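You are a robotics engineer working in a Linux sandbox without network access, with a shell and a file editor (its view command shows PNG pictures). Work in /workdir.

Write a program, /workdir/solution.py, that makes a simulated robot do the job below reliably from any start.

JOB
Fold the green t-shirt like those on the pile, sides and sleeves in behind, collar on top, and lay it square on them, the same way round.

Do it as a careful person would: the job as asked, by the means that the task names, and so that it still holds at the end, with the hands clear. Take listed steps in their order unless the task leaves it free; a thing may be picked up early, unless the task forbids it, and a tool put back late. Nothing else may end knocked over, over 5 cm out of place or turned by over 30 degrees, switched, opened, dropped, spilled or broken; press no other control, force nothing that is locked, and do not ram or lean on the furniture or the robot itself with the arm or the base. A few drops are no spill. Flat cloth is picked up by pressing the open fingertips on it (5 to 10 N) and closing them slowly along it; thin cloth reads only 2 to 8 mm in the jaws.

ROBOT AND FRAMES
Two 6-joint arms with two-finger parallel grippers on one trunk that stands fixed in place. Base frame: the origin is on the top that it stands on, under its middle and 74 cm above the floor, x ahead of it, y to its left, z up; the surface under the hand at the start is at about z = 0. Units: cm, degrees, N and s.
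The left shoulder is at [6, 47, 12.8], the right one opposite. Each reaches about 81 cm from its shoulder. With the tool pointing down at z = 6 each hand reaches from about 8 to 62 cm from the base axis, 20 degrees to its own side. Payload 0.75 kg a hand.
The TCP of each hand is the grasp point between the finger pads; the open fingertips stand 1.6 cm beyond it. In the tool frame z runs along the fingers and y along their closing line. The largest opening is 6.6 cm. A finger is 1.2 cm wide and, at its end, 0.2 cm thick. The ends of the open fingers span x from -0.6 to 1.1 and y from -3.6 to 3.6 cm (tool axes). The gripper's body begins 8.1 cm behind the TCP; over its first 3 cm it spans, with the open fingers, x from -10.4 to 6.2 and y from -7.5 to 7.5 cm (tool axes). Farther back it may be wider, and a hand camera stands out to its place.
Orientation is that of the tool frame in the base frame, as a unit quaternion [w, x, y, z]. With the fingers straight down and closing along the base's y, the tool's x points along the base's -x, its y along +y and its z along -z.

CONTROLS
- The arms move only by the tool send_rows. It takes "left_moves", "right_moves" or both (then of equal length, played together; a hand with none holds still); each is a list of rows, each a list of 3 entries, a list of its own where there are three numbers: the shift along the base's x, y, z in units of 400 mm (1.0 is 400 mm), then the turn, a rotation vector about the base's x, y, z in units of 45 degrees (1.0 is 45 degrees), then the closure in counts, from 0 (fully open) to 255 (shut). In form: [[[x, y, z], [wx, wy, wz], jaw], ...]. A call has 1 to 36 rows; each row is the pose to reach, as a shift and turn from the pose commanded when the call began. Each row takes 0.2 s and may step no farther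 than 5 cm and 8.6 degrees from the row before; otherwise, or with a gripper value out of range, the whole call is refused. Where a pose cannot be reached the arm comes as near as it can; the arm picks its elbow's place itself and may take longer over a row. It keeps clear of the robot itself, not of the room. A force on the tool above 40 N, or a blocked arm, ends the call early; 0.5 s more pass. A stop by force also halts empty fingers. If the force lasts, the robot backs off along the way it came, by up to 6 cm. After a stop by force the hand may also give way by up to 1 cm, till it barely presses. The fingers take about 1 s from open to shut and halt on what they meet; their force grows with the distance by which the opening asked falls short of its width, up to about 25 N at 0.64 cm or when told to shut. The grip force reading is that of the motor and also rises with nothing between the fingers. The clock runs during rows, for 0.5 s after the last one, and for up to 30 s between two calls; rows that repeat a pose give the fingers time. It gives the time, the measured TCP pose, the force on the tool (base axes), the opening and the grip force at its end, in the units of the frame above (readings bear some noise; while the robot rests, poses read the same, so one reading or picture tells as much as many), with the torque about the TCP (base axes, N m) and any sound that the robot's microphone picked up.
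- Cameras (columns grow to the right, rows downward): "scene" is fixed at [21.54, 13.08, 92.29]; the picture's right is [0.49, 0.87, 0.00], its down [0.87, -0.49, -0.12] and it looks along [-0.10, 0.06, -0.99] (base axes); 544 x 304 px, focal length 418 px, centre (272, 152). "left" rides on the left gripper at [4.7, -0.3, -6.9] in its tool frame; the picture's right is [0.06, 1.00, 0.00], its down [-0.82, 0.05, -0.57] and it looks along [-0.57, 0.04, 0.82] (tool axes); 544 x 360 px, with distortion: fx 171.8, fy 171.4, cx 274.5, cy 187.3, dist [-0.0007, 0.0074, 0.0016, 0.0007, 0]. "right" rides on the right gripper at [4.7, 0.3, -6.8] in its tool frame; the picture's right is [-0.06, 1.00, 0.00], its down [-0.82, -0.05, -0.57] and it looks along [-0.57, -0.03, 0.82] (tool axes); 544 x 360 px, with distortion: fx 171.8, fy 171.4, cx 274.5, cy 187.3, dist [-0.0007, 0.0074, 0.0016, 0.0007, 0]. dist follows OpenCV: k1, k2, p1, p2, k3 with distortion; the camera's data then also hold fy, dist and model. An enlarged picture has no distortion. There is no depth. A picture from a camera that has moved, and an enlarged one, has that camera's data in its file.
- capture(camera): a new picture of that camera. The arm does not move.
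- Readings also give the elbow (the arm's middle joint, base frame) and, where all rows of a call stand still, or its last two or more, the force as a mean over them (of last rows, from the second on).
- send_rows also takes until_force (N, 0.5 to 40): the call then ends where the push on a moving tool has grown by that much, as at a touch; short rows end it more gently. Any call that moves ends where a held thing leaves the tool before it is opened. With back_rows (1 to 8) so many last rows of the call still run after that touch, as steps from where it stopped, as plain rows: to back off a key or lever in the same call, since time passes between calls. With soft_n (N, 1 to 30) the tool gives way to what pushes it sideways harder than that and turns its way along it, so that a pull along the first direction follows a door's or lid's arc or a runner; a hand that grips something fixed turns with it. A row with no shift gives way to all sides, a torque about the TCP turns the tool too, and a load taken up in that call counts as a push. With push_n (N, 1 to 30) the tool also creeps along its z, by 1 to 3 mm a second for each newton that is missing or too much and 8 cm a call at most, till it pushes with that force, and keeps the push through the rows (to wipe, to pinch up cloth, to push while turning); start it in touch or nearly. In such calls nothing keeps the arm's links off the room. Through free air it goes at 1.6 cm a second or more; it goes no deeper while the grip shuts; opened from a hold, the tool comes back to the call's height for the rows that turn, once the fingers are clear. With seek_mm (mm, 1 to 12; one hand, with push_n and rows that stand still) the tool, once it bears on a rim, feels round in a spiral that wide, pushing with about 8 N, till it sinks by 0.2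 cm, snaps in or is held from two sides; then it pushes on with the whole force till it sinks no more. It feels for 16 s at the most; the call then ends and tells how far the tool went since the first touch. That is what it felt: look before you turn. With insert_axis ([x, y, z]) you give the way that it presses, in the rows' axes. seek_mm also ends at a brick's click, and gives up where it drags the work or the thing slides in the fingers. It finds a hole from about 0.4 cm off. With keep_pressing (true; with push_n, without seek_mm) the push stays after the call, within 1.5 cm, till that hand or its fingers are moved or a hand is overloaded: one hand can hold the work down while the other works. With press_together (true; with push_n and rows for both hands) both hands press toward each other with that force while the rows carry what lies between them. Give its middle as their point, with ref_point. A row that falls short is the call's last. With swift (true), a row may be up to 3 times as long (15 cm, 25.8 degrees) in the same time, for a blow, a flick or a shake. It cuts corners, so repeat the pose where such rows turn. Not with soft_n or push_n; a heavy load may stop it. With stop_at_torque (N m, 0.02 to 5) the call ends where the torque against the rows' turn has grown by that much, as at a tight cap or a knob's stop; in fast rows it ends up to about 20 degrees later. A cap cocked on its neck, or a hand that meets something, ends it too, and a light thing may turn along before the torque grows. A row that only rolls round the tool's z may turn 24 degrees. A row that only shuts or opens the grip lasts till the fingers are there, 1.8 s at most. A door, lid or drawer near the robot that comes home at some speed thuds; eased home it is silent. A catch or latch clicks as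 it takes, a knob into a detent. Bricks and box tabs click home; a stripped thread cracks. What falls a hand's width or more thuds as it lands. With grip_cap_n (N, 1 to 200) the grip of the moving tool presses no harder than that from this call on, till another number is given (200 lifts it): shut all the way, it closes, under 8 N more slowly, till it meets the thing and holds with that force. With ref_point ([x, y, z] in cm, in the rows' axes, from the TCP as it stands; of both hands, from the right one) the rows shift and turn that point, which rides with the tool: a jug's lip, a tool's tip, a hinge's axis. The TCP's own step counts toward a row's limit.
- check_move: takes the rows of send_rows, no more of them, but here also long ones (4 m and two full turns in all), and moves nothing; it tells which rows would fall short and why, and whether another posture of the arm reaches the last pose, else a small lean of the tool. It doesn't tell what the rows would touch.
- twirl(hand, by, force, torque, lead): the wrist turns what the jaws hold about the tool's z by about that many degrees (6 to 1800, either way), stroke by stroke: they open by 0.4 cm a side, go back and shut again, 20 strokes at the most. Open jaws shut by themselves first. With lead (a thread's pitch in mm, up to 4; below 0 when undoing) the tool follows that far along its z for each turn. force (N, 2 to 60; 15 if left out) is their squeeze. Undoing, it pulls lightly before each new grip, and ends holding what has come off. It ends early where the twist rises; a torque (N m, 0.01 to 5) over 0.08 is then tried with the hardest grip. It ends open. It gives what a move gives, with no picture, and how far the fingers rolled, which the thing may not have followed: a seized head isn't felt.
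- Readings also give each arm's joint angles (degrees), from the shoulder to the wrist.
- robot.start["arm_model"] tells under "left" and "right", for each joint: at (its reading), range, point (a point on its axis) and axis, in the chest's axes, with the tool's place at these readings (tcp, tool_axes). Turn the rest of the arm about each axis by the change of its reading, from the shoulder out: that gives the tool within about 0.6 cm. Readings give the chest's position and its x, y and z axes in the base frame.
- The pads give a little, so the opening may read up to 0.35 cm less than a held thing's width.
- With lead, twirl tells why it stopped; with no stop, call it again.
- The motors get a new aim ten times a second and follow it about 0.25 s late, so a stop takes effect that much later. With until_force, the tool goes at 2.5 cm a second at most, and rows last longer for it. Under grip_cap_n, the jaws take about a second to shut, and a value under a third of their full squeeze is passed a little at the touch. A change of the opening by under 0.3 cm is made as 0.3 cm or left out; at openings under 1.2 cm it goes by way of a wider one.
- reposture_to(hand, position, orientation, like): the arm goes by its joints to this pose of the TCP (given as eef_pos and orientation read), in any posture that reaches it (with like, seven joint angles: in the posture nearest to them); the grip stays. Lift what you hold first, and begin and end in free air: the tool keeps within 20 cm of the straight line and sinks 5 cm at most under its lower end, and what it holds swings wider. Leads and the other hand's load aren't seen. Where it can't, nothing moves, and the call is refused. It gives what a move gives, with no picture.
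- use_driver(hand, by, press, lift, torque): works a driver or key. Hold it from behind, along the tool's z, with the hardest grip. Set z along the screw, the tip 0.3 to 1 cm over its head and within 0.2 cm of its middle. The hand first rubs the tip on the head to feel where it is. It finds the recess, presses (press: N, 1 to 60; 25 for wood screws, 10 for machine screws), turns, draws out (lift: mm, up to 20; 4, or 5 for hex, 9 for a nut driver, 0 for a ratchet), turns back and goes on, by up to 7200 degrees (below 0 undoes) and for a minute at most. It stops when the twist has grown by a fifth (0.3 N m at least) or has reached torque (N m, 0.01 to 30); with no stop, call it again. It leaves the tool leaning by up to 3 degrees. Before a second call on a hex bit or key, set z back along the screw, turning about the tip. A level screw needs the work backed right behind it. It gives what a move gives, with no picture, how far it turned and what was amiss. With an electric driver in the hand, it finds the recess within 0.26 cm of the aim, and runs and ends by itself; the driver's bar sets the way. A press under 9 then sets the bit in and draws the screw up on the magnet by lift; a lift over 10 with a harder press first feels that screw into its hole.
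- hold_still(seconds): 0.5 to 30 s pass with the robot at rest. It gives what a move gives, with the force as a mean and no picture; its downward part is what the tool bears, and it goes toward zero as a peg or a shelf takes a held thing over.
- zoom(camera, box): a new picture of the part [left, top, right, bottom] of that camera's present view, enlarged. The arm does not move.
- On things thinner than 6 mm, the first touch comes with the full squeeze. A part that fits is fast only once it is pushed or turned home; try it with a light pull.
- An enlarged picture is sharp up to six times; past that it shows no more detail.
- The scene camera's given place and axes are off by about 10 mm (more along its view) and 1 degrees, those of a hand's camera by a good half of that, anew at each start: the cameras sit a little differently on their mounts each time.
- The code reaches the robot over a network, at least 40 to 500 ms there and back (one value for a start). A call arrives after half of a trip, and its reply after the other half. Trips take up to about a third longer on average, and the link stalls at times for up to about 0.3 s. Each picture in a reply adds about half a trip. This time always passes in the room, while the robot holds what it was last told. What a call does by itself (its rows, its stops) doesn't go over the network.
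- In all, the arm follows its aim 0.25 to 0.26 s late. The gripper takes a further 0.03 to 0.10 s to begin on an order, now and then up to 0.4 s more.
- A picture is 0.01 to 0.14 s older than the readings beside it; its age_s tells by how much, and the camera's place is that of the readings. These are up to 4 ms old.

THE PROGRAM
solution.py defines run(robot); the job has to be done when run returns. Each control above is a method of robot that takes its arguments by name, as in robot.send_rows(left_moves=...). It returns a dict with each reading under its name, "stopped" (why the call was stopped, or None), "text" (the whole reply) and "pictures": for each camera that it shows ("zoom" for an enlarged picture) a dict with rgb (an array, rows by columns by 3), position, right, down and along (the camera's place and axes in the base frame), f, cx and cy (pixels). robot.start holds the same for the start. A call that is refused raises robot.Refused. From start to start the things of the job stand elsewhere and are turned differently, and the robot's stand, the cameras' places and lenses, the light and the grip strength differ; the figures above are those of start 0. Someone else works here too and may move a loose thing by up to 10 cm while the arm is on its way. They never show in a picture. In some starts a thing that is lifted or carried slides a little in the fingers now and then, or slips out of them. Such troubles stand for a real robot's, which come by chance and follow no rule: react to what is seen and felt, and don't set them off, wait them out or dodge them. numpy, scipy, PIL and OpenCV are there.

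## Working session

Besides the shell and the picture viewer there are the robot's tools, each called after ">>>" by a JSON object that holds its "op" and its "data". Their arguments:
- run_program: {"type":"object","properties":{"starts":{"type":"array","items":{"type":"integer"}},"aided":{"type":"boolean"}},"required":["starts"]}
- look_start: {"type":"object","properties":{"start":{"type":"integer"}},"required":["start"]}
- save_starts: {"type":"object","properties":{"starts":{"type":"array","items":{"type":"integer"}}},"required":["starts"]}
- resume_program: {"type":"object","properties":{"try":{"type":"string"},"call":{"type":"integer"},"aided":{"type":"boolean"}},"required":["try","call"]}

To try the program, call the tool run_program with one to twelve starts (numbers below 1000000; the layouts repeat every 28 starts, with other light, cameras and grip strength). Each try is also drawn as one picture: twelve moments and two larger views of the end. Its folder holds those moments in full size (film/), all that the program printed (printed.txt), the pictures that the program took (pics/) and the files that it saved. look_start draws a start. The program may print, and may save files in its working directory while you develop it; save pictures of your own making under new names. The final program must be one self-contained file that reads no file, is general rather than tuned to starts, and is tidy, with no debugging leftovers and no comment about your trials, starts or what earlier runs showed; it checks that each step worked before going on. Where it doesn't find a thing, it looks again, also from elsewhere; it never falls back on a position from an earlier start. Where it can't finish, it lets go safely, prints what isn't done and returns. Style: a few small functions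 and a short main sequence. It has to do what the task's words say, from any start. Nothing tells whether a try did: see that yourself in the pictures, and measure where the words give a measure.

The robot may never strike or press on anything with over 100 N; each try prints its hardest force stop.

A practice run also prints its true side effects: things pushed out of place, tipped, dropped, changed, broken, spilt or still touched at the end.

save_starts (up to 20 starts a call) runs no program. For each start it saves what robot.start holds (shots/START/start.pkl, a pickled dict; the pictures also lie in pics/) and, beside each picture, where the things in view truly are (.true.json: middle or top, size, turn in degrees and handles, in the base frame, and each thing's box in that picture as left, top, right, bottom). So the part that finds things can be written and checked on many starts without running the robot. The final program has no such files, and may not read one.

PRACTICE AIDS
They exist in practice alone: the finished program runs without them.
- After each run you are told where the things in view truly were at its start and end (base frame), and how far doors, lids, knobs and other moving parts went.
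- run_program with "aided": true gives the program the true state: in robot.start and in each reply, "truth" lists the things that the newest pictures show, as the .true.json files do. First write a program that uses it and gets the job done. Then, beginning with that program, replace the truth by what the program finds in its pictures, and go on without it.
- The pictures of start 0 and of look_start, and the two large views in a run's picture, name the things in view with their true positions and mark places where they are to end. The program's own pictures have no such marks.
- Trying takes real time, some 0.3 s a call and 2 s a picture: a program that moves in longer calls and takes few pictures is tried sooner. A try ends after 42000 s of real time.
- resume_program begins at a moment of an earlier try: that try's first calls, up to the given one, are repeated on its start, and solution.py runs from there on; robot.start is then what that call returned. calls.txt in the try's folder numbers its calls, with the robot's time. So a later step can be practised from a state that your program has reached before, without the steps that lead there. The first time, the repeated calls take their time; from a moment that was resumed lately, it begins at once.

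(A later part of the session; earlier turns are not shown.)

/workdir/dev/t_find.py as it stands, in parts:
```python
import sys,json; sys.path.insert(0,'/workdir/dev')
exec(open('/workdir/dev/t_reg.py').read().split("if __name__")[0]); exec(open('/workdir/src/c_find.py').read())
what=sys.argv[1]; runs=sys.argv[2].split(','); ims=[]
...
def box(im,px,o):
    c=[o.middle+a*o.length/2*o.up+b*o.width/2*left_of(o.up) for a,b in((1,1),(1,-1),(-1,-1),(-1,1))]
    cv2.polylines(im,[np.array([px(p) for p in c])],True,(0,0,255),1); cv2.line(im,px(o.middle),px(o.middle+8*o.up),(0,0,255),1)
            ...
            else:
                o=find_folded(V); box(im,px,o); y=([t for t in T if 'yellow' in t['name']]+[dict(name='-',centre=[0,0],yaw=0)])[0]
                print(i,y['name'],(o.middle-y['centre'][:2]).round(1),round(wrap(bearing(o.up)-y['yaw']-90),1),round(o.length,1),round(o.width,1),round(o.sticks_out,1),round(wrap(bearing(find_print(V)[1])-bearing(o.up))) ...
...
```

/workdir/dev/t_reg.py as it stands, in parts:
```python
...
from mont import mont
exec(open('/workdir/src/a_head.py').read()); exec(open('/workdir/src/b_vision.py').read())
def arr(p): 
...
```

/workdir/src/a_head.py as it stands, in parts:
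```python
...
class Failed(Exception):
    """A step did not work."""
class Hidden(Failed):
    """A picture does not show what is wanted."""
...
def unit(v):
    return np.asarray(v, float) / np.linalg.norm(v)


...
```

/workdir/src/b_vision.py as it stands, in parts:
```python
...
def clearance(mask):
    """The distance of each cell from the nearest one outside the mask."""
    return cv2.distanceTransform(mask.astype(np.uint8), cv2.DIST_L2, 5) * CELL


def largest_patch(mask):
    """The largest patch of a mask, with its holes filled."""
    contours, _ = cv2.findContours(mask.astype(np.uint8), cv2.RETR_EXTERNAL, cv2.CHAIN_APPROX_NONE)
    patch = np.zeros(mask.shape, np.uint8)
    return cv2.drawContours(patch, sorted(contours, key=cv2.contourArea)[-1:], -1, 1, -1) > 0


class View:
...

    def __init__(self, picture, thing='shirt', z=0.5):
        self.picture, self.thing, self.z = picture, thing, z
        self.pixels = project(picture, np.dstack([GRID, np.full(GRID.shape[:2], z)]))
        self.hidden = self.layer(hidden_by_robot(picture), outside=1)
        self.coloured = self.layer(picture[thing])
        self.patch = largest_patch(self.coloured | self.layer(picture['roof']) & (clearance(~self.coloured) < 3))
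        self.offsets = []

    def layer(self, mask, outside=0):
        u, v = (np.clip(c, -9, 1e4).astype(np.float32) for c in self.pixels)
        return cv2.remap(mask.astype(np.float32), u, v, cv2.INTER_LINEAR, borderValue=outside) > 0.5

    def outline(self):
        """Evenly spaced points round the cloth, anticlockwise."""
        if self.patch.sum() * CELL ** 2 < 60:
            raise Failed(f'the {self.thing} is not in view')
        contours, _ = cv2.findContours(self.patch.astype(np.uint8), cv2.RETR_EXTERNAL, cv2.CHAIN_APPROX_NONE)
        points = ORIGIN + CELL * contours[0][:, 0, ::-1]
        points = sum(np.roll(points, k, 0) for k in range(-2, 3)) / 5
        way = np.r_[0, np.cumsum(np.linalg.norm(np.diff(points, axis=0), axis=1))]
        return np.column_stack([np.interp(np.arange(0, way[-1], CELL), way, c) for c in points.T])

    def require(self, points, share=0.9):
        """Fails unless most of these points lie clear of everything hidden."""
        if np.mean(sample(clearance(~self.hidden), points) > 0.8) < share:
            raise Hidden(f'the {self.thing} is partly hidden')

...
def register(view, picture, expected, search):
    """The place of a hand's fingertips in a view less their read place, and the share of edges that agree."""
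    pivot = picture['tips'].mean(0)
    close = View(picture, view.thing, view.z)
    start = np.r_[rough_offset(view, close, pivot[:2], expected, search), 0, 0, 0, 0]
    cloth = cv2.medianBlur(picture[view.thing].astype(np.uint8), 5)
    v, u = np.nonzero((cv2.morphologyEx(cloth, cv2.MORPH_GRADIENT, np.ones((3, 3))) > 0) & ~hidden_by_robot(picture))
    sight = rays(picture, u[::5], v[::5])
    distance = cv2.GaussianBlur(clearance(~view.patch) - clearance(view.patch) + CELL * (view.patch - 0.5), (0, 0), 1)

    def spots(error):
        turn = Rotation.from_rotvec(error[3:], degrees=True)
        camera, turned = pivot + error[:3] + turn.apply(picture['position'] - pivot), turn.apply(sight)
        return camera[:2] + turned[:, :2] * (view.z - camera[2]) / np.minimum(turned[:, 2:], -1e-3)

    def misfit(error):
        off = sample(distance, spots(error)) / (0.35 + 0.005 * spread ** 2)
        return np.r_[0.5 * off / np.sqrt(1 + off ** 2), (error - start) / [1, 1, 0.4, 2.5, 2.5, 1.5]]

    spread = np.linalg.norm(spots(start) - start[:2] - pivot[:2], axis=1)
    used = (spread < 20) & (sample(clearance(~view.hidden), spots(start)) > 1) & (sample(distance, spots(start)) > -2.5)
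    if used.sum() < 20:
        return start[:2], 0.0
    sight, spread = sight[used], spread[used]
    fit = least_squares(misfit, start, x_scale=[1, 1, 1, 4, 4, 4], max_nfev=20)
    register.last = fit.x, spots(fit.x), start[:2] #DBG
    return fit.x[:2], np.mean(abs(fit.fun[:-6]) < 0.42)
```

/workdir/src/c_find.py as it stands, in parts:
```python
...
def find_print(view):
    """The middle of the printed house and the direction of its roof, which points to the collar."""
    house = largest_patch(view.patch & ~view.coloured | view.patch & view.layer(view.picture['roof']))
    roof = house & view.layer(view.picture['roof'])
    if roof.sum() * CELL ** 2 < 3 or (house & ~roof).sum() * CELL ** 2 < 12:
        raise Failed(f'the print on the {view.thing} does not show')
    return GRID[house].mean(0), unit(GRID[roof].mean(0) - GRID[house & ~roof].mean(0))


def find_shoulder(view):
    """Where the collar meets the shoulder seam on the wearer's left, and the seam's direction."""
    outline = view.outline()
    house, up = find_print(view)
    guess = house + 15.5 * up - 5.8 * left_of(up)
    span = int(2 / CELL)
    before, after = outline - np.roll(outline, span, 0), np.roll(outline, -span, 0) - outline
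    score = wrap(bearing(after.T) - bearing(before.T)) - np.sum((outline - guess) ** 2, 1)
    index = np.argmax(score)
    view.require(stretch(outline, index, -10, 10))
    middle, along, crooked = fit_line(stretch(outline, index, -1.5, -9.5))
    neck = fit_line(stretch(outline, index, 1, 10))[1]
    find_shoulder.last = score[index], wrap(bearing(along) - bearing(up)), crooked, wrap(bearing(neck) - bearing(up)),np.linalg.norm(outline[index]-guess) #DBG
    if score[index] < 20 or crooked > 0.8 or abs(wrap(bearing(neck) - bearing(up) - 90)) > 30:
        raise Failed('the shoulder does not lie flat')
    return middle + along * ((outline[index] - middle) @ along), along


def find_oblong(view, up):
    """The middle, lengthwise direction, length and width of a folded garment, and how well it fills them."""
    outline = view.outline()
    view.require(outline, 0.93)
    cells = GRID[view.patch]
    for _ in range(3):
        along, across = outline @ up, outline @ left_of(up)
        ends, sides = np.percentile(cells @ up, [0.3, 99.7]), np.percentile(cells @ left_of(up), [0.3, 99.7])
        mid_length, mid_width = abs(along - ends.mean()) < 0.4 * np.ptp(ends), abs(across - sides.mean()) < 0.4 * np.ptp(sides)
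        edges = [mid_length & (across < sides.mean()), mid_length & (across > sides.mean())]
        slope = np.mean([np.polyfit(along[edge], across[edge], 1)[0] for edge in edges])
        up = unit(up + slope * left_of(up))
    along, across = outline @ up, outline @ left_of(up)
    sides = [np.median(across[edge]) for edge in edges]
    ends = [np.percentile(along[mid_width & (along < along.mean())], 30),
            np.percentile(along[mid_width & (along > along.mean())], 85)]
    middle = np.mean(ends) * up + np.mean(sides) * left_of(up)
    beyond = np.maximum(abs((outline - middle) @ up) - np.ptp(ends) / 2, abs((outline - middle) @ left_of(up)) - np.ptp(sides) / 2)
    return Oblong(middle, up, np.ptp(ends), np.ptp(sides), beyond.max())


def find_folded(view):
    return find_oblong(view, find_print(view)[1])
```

View /workdir/view/b.png

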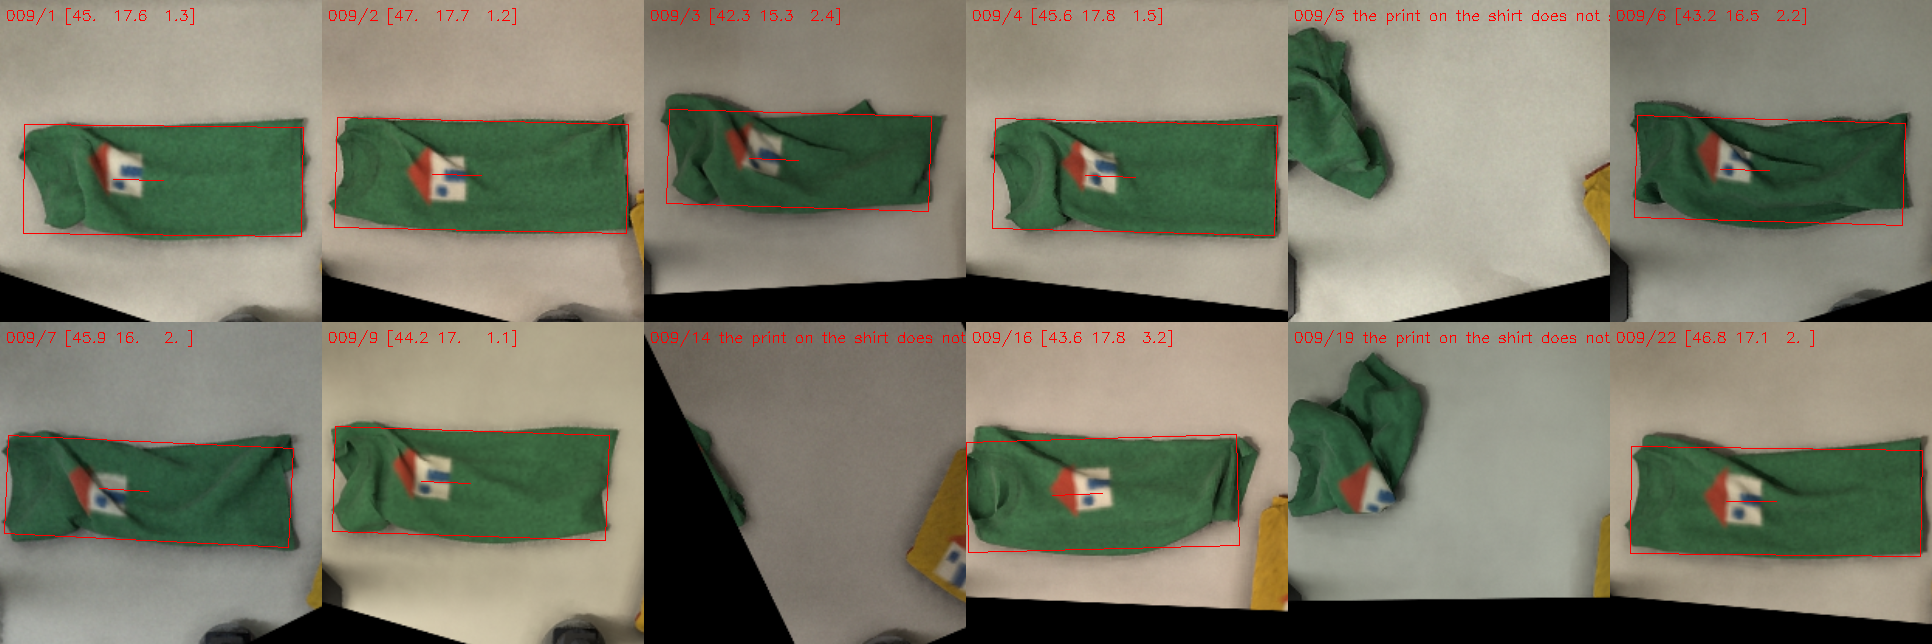

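```bash
cd /workdir; ls runs/007_start3 | head -20; grep -h -m12 -i "fall short" runs/007_start*/log.txt | cut -c1-600; grep -h "!!" runs/00[5-9]_start*/log.txt | sed 's/[0-9.]\+/N/g' | sort | uniq -c | sort -rn | head -30
python3 - <<'E'
import json,pickle,numpy as np
for i in range(28):
    T=json.load(open(f'/workdir/shots/{i}/pics/000_scene.true.json'))['things']
    g=[t for t in T if 'green' in t['name']]; y=[t for t in T if 'yellow' in t['name']]
    s=pickle.load(open(f'/workdir/shots/{i}/start.pkl','rb'))
    print(i,g and (g[0]['centre'],g[0]['own_corners'][3]),y and (y[0]['centre'],y[0]['yaw']+90),s['left_eef_pos'],s['right_eef_pos'])
E
```

```text
002_over1_left.pkl
003_over1_right.pkl
004_over1_scene.pkl
006_over2_left.pkl
007_over2_right.pkl
010_over3_left.pkl
011_over3_right.pkl
013_clear_scene.pkl
014_z_scene.pkl
015_z_scene.pkl
016_z_scene.pkl
calls.txt
film
film.png
log.txt
pics
printed.txt
solution.py
CHECK post yaw90 x=20..0 y=0 z=3 right :: right hand would fall short: row 12, 13, 14, 15, 16, 17, 18, 19, 20, 21 (row 12: the arm would meet the robot's body; short by 1.0 cm and 0.0 degrees; no clear posture reaches the last pose from here)
CHECK post yaw0 x=20..0 y=0 z=3 right :: right hand would fall short: row 14, 15, 16, 17, 18, 19, 20, 21 (row 14: the arm would meet the robot's body; short by 0.7 cm and 0.0 degrees; no clear posture reaches the last pose from here)
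CHECK post yaw90 x=20..0 y=6 z=3 right :: right hand would fall short: row 14, 15, 16, 17, 18, 19, 20, 21 (row 14: the arm would meet the robot's body; short by 0.3 cm and 0.0 degrees; no clear posture reaches the last pose from here; it does with the tool turned by [0.0, 30.0, 1.0] degrees about the base axes)
CHECK post yaw0 y=-20..0 x=0 z=6 right :: right hand would fall short: row 12, 13, 14, 15, 16, 17, 18, 19, 20, 21 (row 12: the arm would meet the robot's body; short by 0.4 cm and 0.0 degrees; no clear posture reaches the last pose from here)
CHECK post yaw0 y=20..0 x=0 z=3 left :: left hand would fall short: row 12, 13, 14, 15, 16, 17, 18, 19, 20, 21 (row 12: the arm would meet the robot's body; short by 1.1 cm and 0.0 degrees; no clear posture reaches the last pose from here)
CHECK post yaw0 x=20..0 y=4 z=2 left :: left hand would fall short: row 15, 16, 17, 18, 19, 20, 21 (row 15: the arm would meet the robot's body; short by 1.1 cm and 0.0 degrees; no clear posture reaches the last pose from here)
CHECK post yaw0 lean20 x=20..0 y=4 z=2 left :: left hand would fall short: row 15, 16, 17, 18, 19, 20, 21 (row 15: the arm would meet the robot's body; short by 0.6 cm and 0.0 degrees; no clear posture reaches the last pose from here)
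CHECK base yaw0 x=30..10 y=40 left :: left hand would fall short: row 12, 13, 14, 15, 16, 17, 18, 19, 20, 21 (row 12: the arm would meet the robot's body; short by 0.7 cm and 0.0 degrees; no clear posture reaches the last pose from here)
CHECK base yaw-90 x=30..10 y=40 left :: left hand would fall short: row 9, 10, 11, 12, 13, 14, 15, 16, 17, 18, 19, 20, 21 (row 9: the arm would meet the robot's body; short by 0.8 cm and 0.0 degrees; no clear posture reaches the last pose from here)
CHECK base yaw-90 x=11 y=20..40 left :: left hand would fall short: row 15, 16, 17, 18, 19, 20, 21 (row 15: the arm would meet the robot's body; short by 1.0 cm and 0.0 degrees; no clear posture reaches the last pose from here)
CHECK base yaw0 x=6 y=-20..-40 z=6 right :: right hand would fall short: row 12, 13, 14, 15, 16, 17, 18, 19, 20, 21 (row 12: the arm would meet the robot's body; short by 0.4 cm and 0.0 degrees; no clear posture reaches the last pose from here)
CHECK base yaw90 x=0 y=-20..-40 z=6 right :: right hand would fall short: row 16, 17, 18, 19, 20, 21 (row 16: the arm would meet the robot's body; short by 0.9 cm and 0.0 degrees; no clear posture reaches the last pose from here)
     84     !! stopped in row N (left hand): the force on the tool changed by as much as was asked; the commanded pose now lies on the row's line, as far along as the tool got
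     83     !! stopped in row N (right hand): the force on the tool changed by as much as was asked; the commanded pose now lies on the row's line, as far along as the tool got
     16     !! right hand out of reach, approached as far as the arm can: row N (row N: joint N at its end (N is at the shoulder); short by N cm and N degrees)
     12     !! left hand out of reach, approached as far as the arm can: row N (row N: the arm would meet the other arm; short by N cm and N degrees)
      9     !! right hand out of reach, approached as far as the arm can: row N (row N: the arm would meet the other arm; short by N cm and N degrees)
      7     !! right hand out of reach, approached as far as the arm can: row N (row N: the arm is stretched; short by N cm and N degrees)
      6     !! stopped in row N (left hand): the force on the tool passed its limit at N N (the readings are from after the stop); the commanded pose is now the measured one
      3     !! stopped in row N (right hand): the force on the tool passed its limit at N N (the readings are from after the stop); the commanded pose is now the measured one
      3     !! right hand out of reach, approached as far as the arm can: row N (row N: the arm can't take that pose from this posture; short by N cm and N degrees)
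      3     !! left hand out of reach, approached as far as the arm can: row N (row N: the arm is stretched; short by N cm and N degrees)
      2     !! stopped in row N (left hand): the held thing left the tool; the commanded pose is now the measured one
      2     !! right hand out of reach, approached as far as the arm can: row N (row N: joint N, N at its end (N is at the shoulder); short by N cm and N degrees)
      1     !! stopped in row N (right hand): the held thing left the tool; the commanded pose is now the measured one
      1     !! stopped in row N (right hand): the arm was blocked (hand on something outside); the commanded pose is now the measured one
      1     !! right hand out of reach, approached as far as the arm can: row N (row N: the arm would meet the robot's body; short by N cm and N degrees)
      1     !! left hand out of reach, approached as far as the arm can: row N (row N: the arm would meet the robot's body; short by N cm and N degrees)
0 ([20.1, 0.1, 2.6], [6.3, 4.9, 0.7]) ([13.8, -23.4, 3.1], -16.0) [36.57, 34.03, 27.75] [28.8, -2.07, 22.98]
1 ([12.4, 19.2, 2.6], [-1.8, 15.9, 0.7]) ([6.1, -25.1, 3.1], 13.0) [26.42, 32.51, 33.93] [39.52, -46.92, 20.32]
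2 ([15.2, 17.7, 2.6], [0.6, 17.4, 0.7]) ([13.8, -23.0, 3.1], 10.0) [26.03, 38.35, 32.3] [39.54, -46.96, 20.31]
3 ([20.1, 19.0, 2.6], [5.7, 16.5, 0.7]) ([13.9, -25.1, 3.1], 0.0) [38.4, 46.53, 26.53] [39.55, -46.9, 20.33]
4 ([17.2, 16.9, 2.6], [2.8, 14.9, 0.7]) ([14.2, -25.5, 3.1], -14.0) [29.94, 45.85, 25.41] [39.53, -46.97, 20.33]
5 ([22.3, 19.6, 2.6], [7.7, 20.0, 0.7]) ([17.0, -21.8, 3.1], 29.0) [32.88, 34.6, 30.56] [39.54, -46.98, 20.34]
6 ([20.8, 15.9, 2.6], [7.2, 21.2, 0.7]) ([16.4, -23.8, 3.1], -16.0) [23.11, 34.95, 36.35] [39.52, -47.1, 20.35]
7 ([21.0, 11.6, 2.6], [7.6, 17.4, 0.7]) ([14.2, -24.4, 3.1], -25.0) [26.93, 23.0, 32.01] [28.89, -0.67, 22.95]
8 ([23.6, 18.2, 2.6], [9.2, 20.8, 0.7]) ([20.5, -24.1, 3.1], -3.0) [36.96, 43.14, 31.02] [39.52, -47.06, 20.31]
9 ([15.3, 11.5, 2.6], [2.0, 17.4, 0.7]) ([11.1, -21.7, 3.1], -19.0) [31.84, 41.07, 25.5] [39.57, -47.1, 20.34]
10 ([22.9, 14.1, 2.6], [8.5, 12.0, 0.7]) [] [38.09, 40.85, 27.54] [39.56, -47.01, 20.36]
11 ([18.7, 7.8, 2.6], [4.6, 11.7, 0.7]) ([24.3, -25.6, 3.1], 16.0) [28.11, 21.53, 30.78] [28.73, -2.77, 22.94]
12 ([20.7, 11.2, 2.6], [7.4, 5.1, 0.7]) ([20.1, -22.4, 3.1], 17.0) [33.65, 39.06, 32.41] [39.56, -46.91, 20.35]
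13 ([17.0, 16.8, 2.6], [2.7, 13.7, 0.7]) ([11.4, -22.2, 3.1], 10.0) [33.25, 45.56, 34.89] [39.49, -47.04, 20.31]
14 ([23.1, 14.1, 2.6], [9.5, 19.4, 0.7]) ([21.9, -15.9, 3.1], -29.0) [27.26, 41.8, 36.31] [39.57, -47.05, 20.33]
15 ([22.4, 19.1, 2.6], [9.0, 24.8, 0.7]) ([19.0, -22.7, 3.1], -4.0) [34.11, 37.4, 27.21] [39.57, -47.08, 20.35]
16 ([12.6, 16.6, 2.6], [-1.3, 12.1, 0.7]) ([13.0, -20.8, 3.1], -10.0) [25.72, 33.02, 34.76] [39.55, -46.96, 20.35]
17 ([19.2, 15.3, 2.6], [4.6, 14.6, 0.7]) ([18.6, -25.5, 3.1], -5.0) [26.73, 32.25, 35.18] [39.56, -46.98, 20.36]
18 ([19.1, 13.0, 2.6], [4.7, 15.5, 0.7]) ([10.4, -21.6, 3.1], 6.0) [28.0, 34.39, 31.93] [39.53, -46.94, 20.31]
19 ([12.6, 13.9, 2.6], [-1.9, 15.7, 0.7]) ([13.0, -20.8, 3.1], -9.0) [31.57, 47.69, 25.41] [39.58, -47.07, 20.36]
20 ([17.6, 14.8, 2.6], [3.5, 18.6, 0.7]) ([16.5, -22.0, 3.1], -9.0) [29.54, 40.03, 30.42] [39.58, -46.89, 20.35]
21 ([20.8, 18.2, 2.6], [6.3, 20.1, 0.7]) ([22.9, -23.0, 3.1], -13.0) [28.17, 31.0, 34.4] [39.54, -46.94, 20.34]
22 ([17.1, 15.3, 2.6], [2.5, 16.2, 0.7]) ([4.8, -24.3, 3.1], 0.0) [32.28, 40.28, 28.6] [39.56, -47.07, 20.3]
23 ([20.2, 9.8, 2.6], [5.6, 9.0, 0.7]) ([21.0, -22.3, 3.1], 28.0) [28.82, 40.04, 28.02] [39.54, -46.99, 20.36]
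24 ([22.4, 10.1, 2.6], [7.9, 11.6, 0.7]) ([17.1, -24.4, 3.1], 17.0) [29.22, 34.61, 30.05] [39.51, -47.09, 20.35]
25 ([13.8, 14.1, 2.6], [-0.4, 10.8, 0.7]) [] [31.62, 37.22, 29.31] [39.52, -46.98, 20.34]
26 ([18.4, 14.8, 2.6], [4.4, 19.0, 0.7]) ([17.2, -23.2, 3.1], -16.0) [30.68, 45.46, 25.81] [39.52, -47.0, 20.36]
27 ([12.5, 18.4, 2.6], [-0.9, 24.2, 0.7]) ([22.2, -13.9, 3.1], 20.0) [32.82, 38.53, 28.35] [39.58, -47.02, 20.38]
```

```bash
cd /workdir; python3 - <<'E'
import re
s=open('src/b_vision.py').read()
s=s.replace('''        self.patch = largest_patch(self.coloured | self.layer(picture['roof']) & (clearance(~self.coloured) < 3))
        self.offsets = []
''','''        self.patch = largest_patch(self.coloured | self.layer(picture['roof']) & (clearance(~self.coloured) < 3),
                                   convex=thing == 'pile')
        self.offsets = [] if offsets is None else offsets
''').replace("def __init__(self, picture, thing='shirt', z=0.5):","def __init__(self, picture, thing='shirt', z=0.5, offsets=None):")
s=s.replace('''def largest_patch(mask):''','''def largest_patch(mask, convex=False):''').replace('''    patch = np.zeros(mask.shape, np.uint8)
    return cv2.drawContours(patch, sorted(contours, key=cv2.contourArea)[-1:], -1, 1, -1) > 0
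''','''    largest = [cv2.convexHull(c) if convex else c for c in sorted(contours, key=cv2.contourArea)[-1:]]
    return cv2.drawContours(np.zeros(mask.shape, np.uint8), largest, -1, 1, -1) > 0
''').replace("raise Failed(f'the {self.thing} is not in view')","raise Hidden(f'the {self.thing} is not in view')")
s=s.replace("    register.last = fit.x, spots(fit.x), start[:2] #DBG\n","    register.last = fit.x, spots(fit.x), start[:2] #DBG\n")
open('src/b_vision.py','w').write(s)
s=open('src/c_find.py').read()
a=s.index("    house = largest_patch(view.patch & ~view.coloured"); b=s.index("def find_shoulder")
s=s[:a]+'''    depth = clearance(view.patch)
    roof = largest_patch((depth > 1.2) & view.layer(view.picture['roof']))
    near = clearance(~roof) < 6.5
    wall = largest_patch((depth > 0.5) & near & ~view.coloured & ~roof)
    if roof.sum() * CELL ** 2 < 3 or wall.sum() * CELL ** 2 < 10:
        view.require(view.outline(), 0.97)
        raise Failed(f'the print on the {view.thing} does not show')
    return GRID[roof | wall].mean(0), unit(GRID[roof].mean(0) - GRID[wall].mean(0))


'''+s[b:]
s=s.replace("    view.require(outline, 0.93)\n    cells","    view.require(outline, 0.8)\n    cells")
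s+='''

def find_pile(view):
    pile = find_folded(view)
    if not (0.8 < pile.width / pile.length < 0.95 and 21.5 < pile.length < 26):
        view.require(view.outline(), 0.97)
    return pile
'''
open('src/c_find.py','w').write(s)
t=open('dev/t_find.py').read().replace("o=find_folded(V); box(im,px,o); y=","o=find_pile(V); box(im,px,o); y=")
open('dev/t_find.py','w').write(t)
E
python3 dev/t_find.py pile 009; python3 dev/t_find.py diag 008,009 view/b.png
```

```text
1 folded yellow t-shirt [-0.5 -0.4] 2.9 23.7 20.7 0.2 2
2 folded yellow t-shirt [-1.1  0.1] 0.7 23.6 20.5 0.3 2
3 folded yellow t-shirt [0.7 0.1] 0.5 23.3 20.5 0.3 1
4 folded yellow t-shirt [-2.  -0.3] 1.1 23.4 20.8 0.3 2
5 folded yellow t-shirt [ 1.7 -1.3] 0.7 24.3 21.1 0.4 1
6 folded yellow t-shirt [ 1.2 -1.7] 0.5 23.7 20.7 0.4 2
9 folded yellow t-shirt [ 0.5 -2.4] -0.6 23.7 20.7 0.4 3
10 - [20.2 -7.8] -95.9 23.2 20.6 0.5 2
12 folded yellow t-shirt [-1.   3.2] 0.4 23.4 20.4 0.3 2
14 folded yellow t-shirt [-2.  -0.7] 0.0 23.4 20.6 0.3 2
16 folded yellow t-shirt [-0.3  2.7] -0.4 23.4 20.4 0.4 2
17 folded yellow t-shirt [-2.2 -1.7] 1.7 23.7 20.8 0.3 2
18 folded yellow t-shirt [ 1.7 -1.8] 0.5 24.1 21.1 0.4 2
19 folded yellow t-shirt [-1.  -0.6] -0.4 23.4 20.4 0.5 2
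20 folded yellow t-shirt [-1. -1.] -0.1 24.0 20.9 0.4 2
21 folded yellow t-shirt [-1.6 -0. ] -0.7 23.5 20.7 0.3 3
23 folded yellow t-shirt [ 0.6 -0.2] 1.4 24.1 20.9 0.4 0
24 folded yellow t-shirt [ 0.6 -0.5] 1.3 24.0 21.0 0.3 1
26 folded yellow t-shirt [2.8 1.2] 0.2 23.9 20.7 0.4 1
27 folded yellow t-shirt [-1.7  0.8] 1.7 24.1 20.8 0.4 2
28 folded yellow t-shirt [-0.3 -1.5] 0.5 23.9 21.1 0.4 3
```

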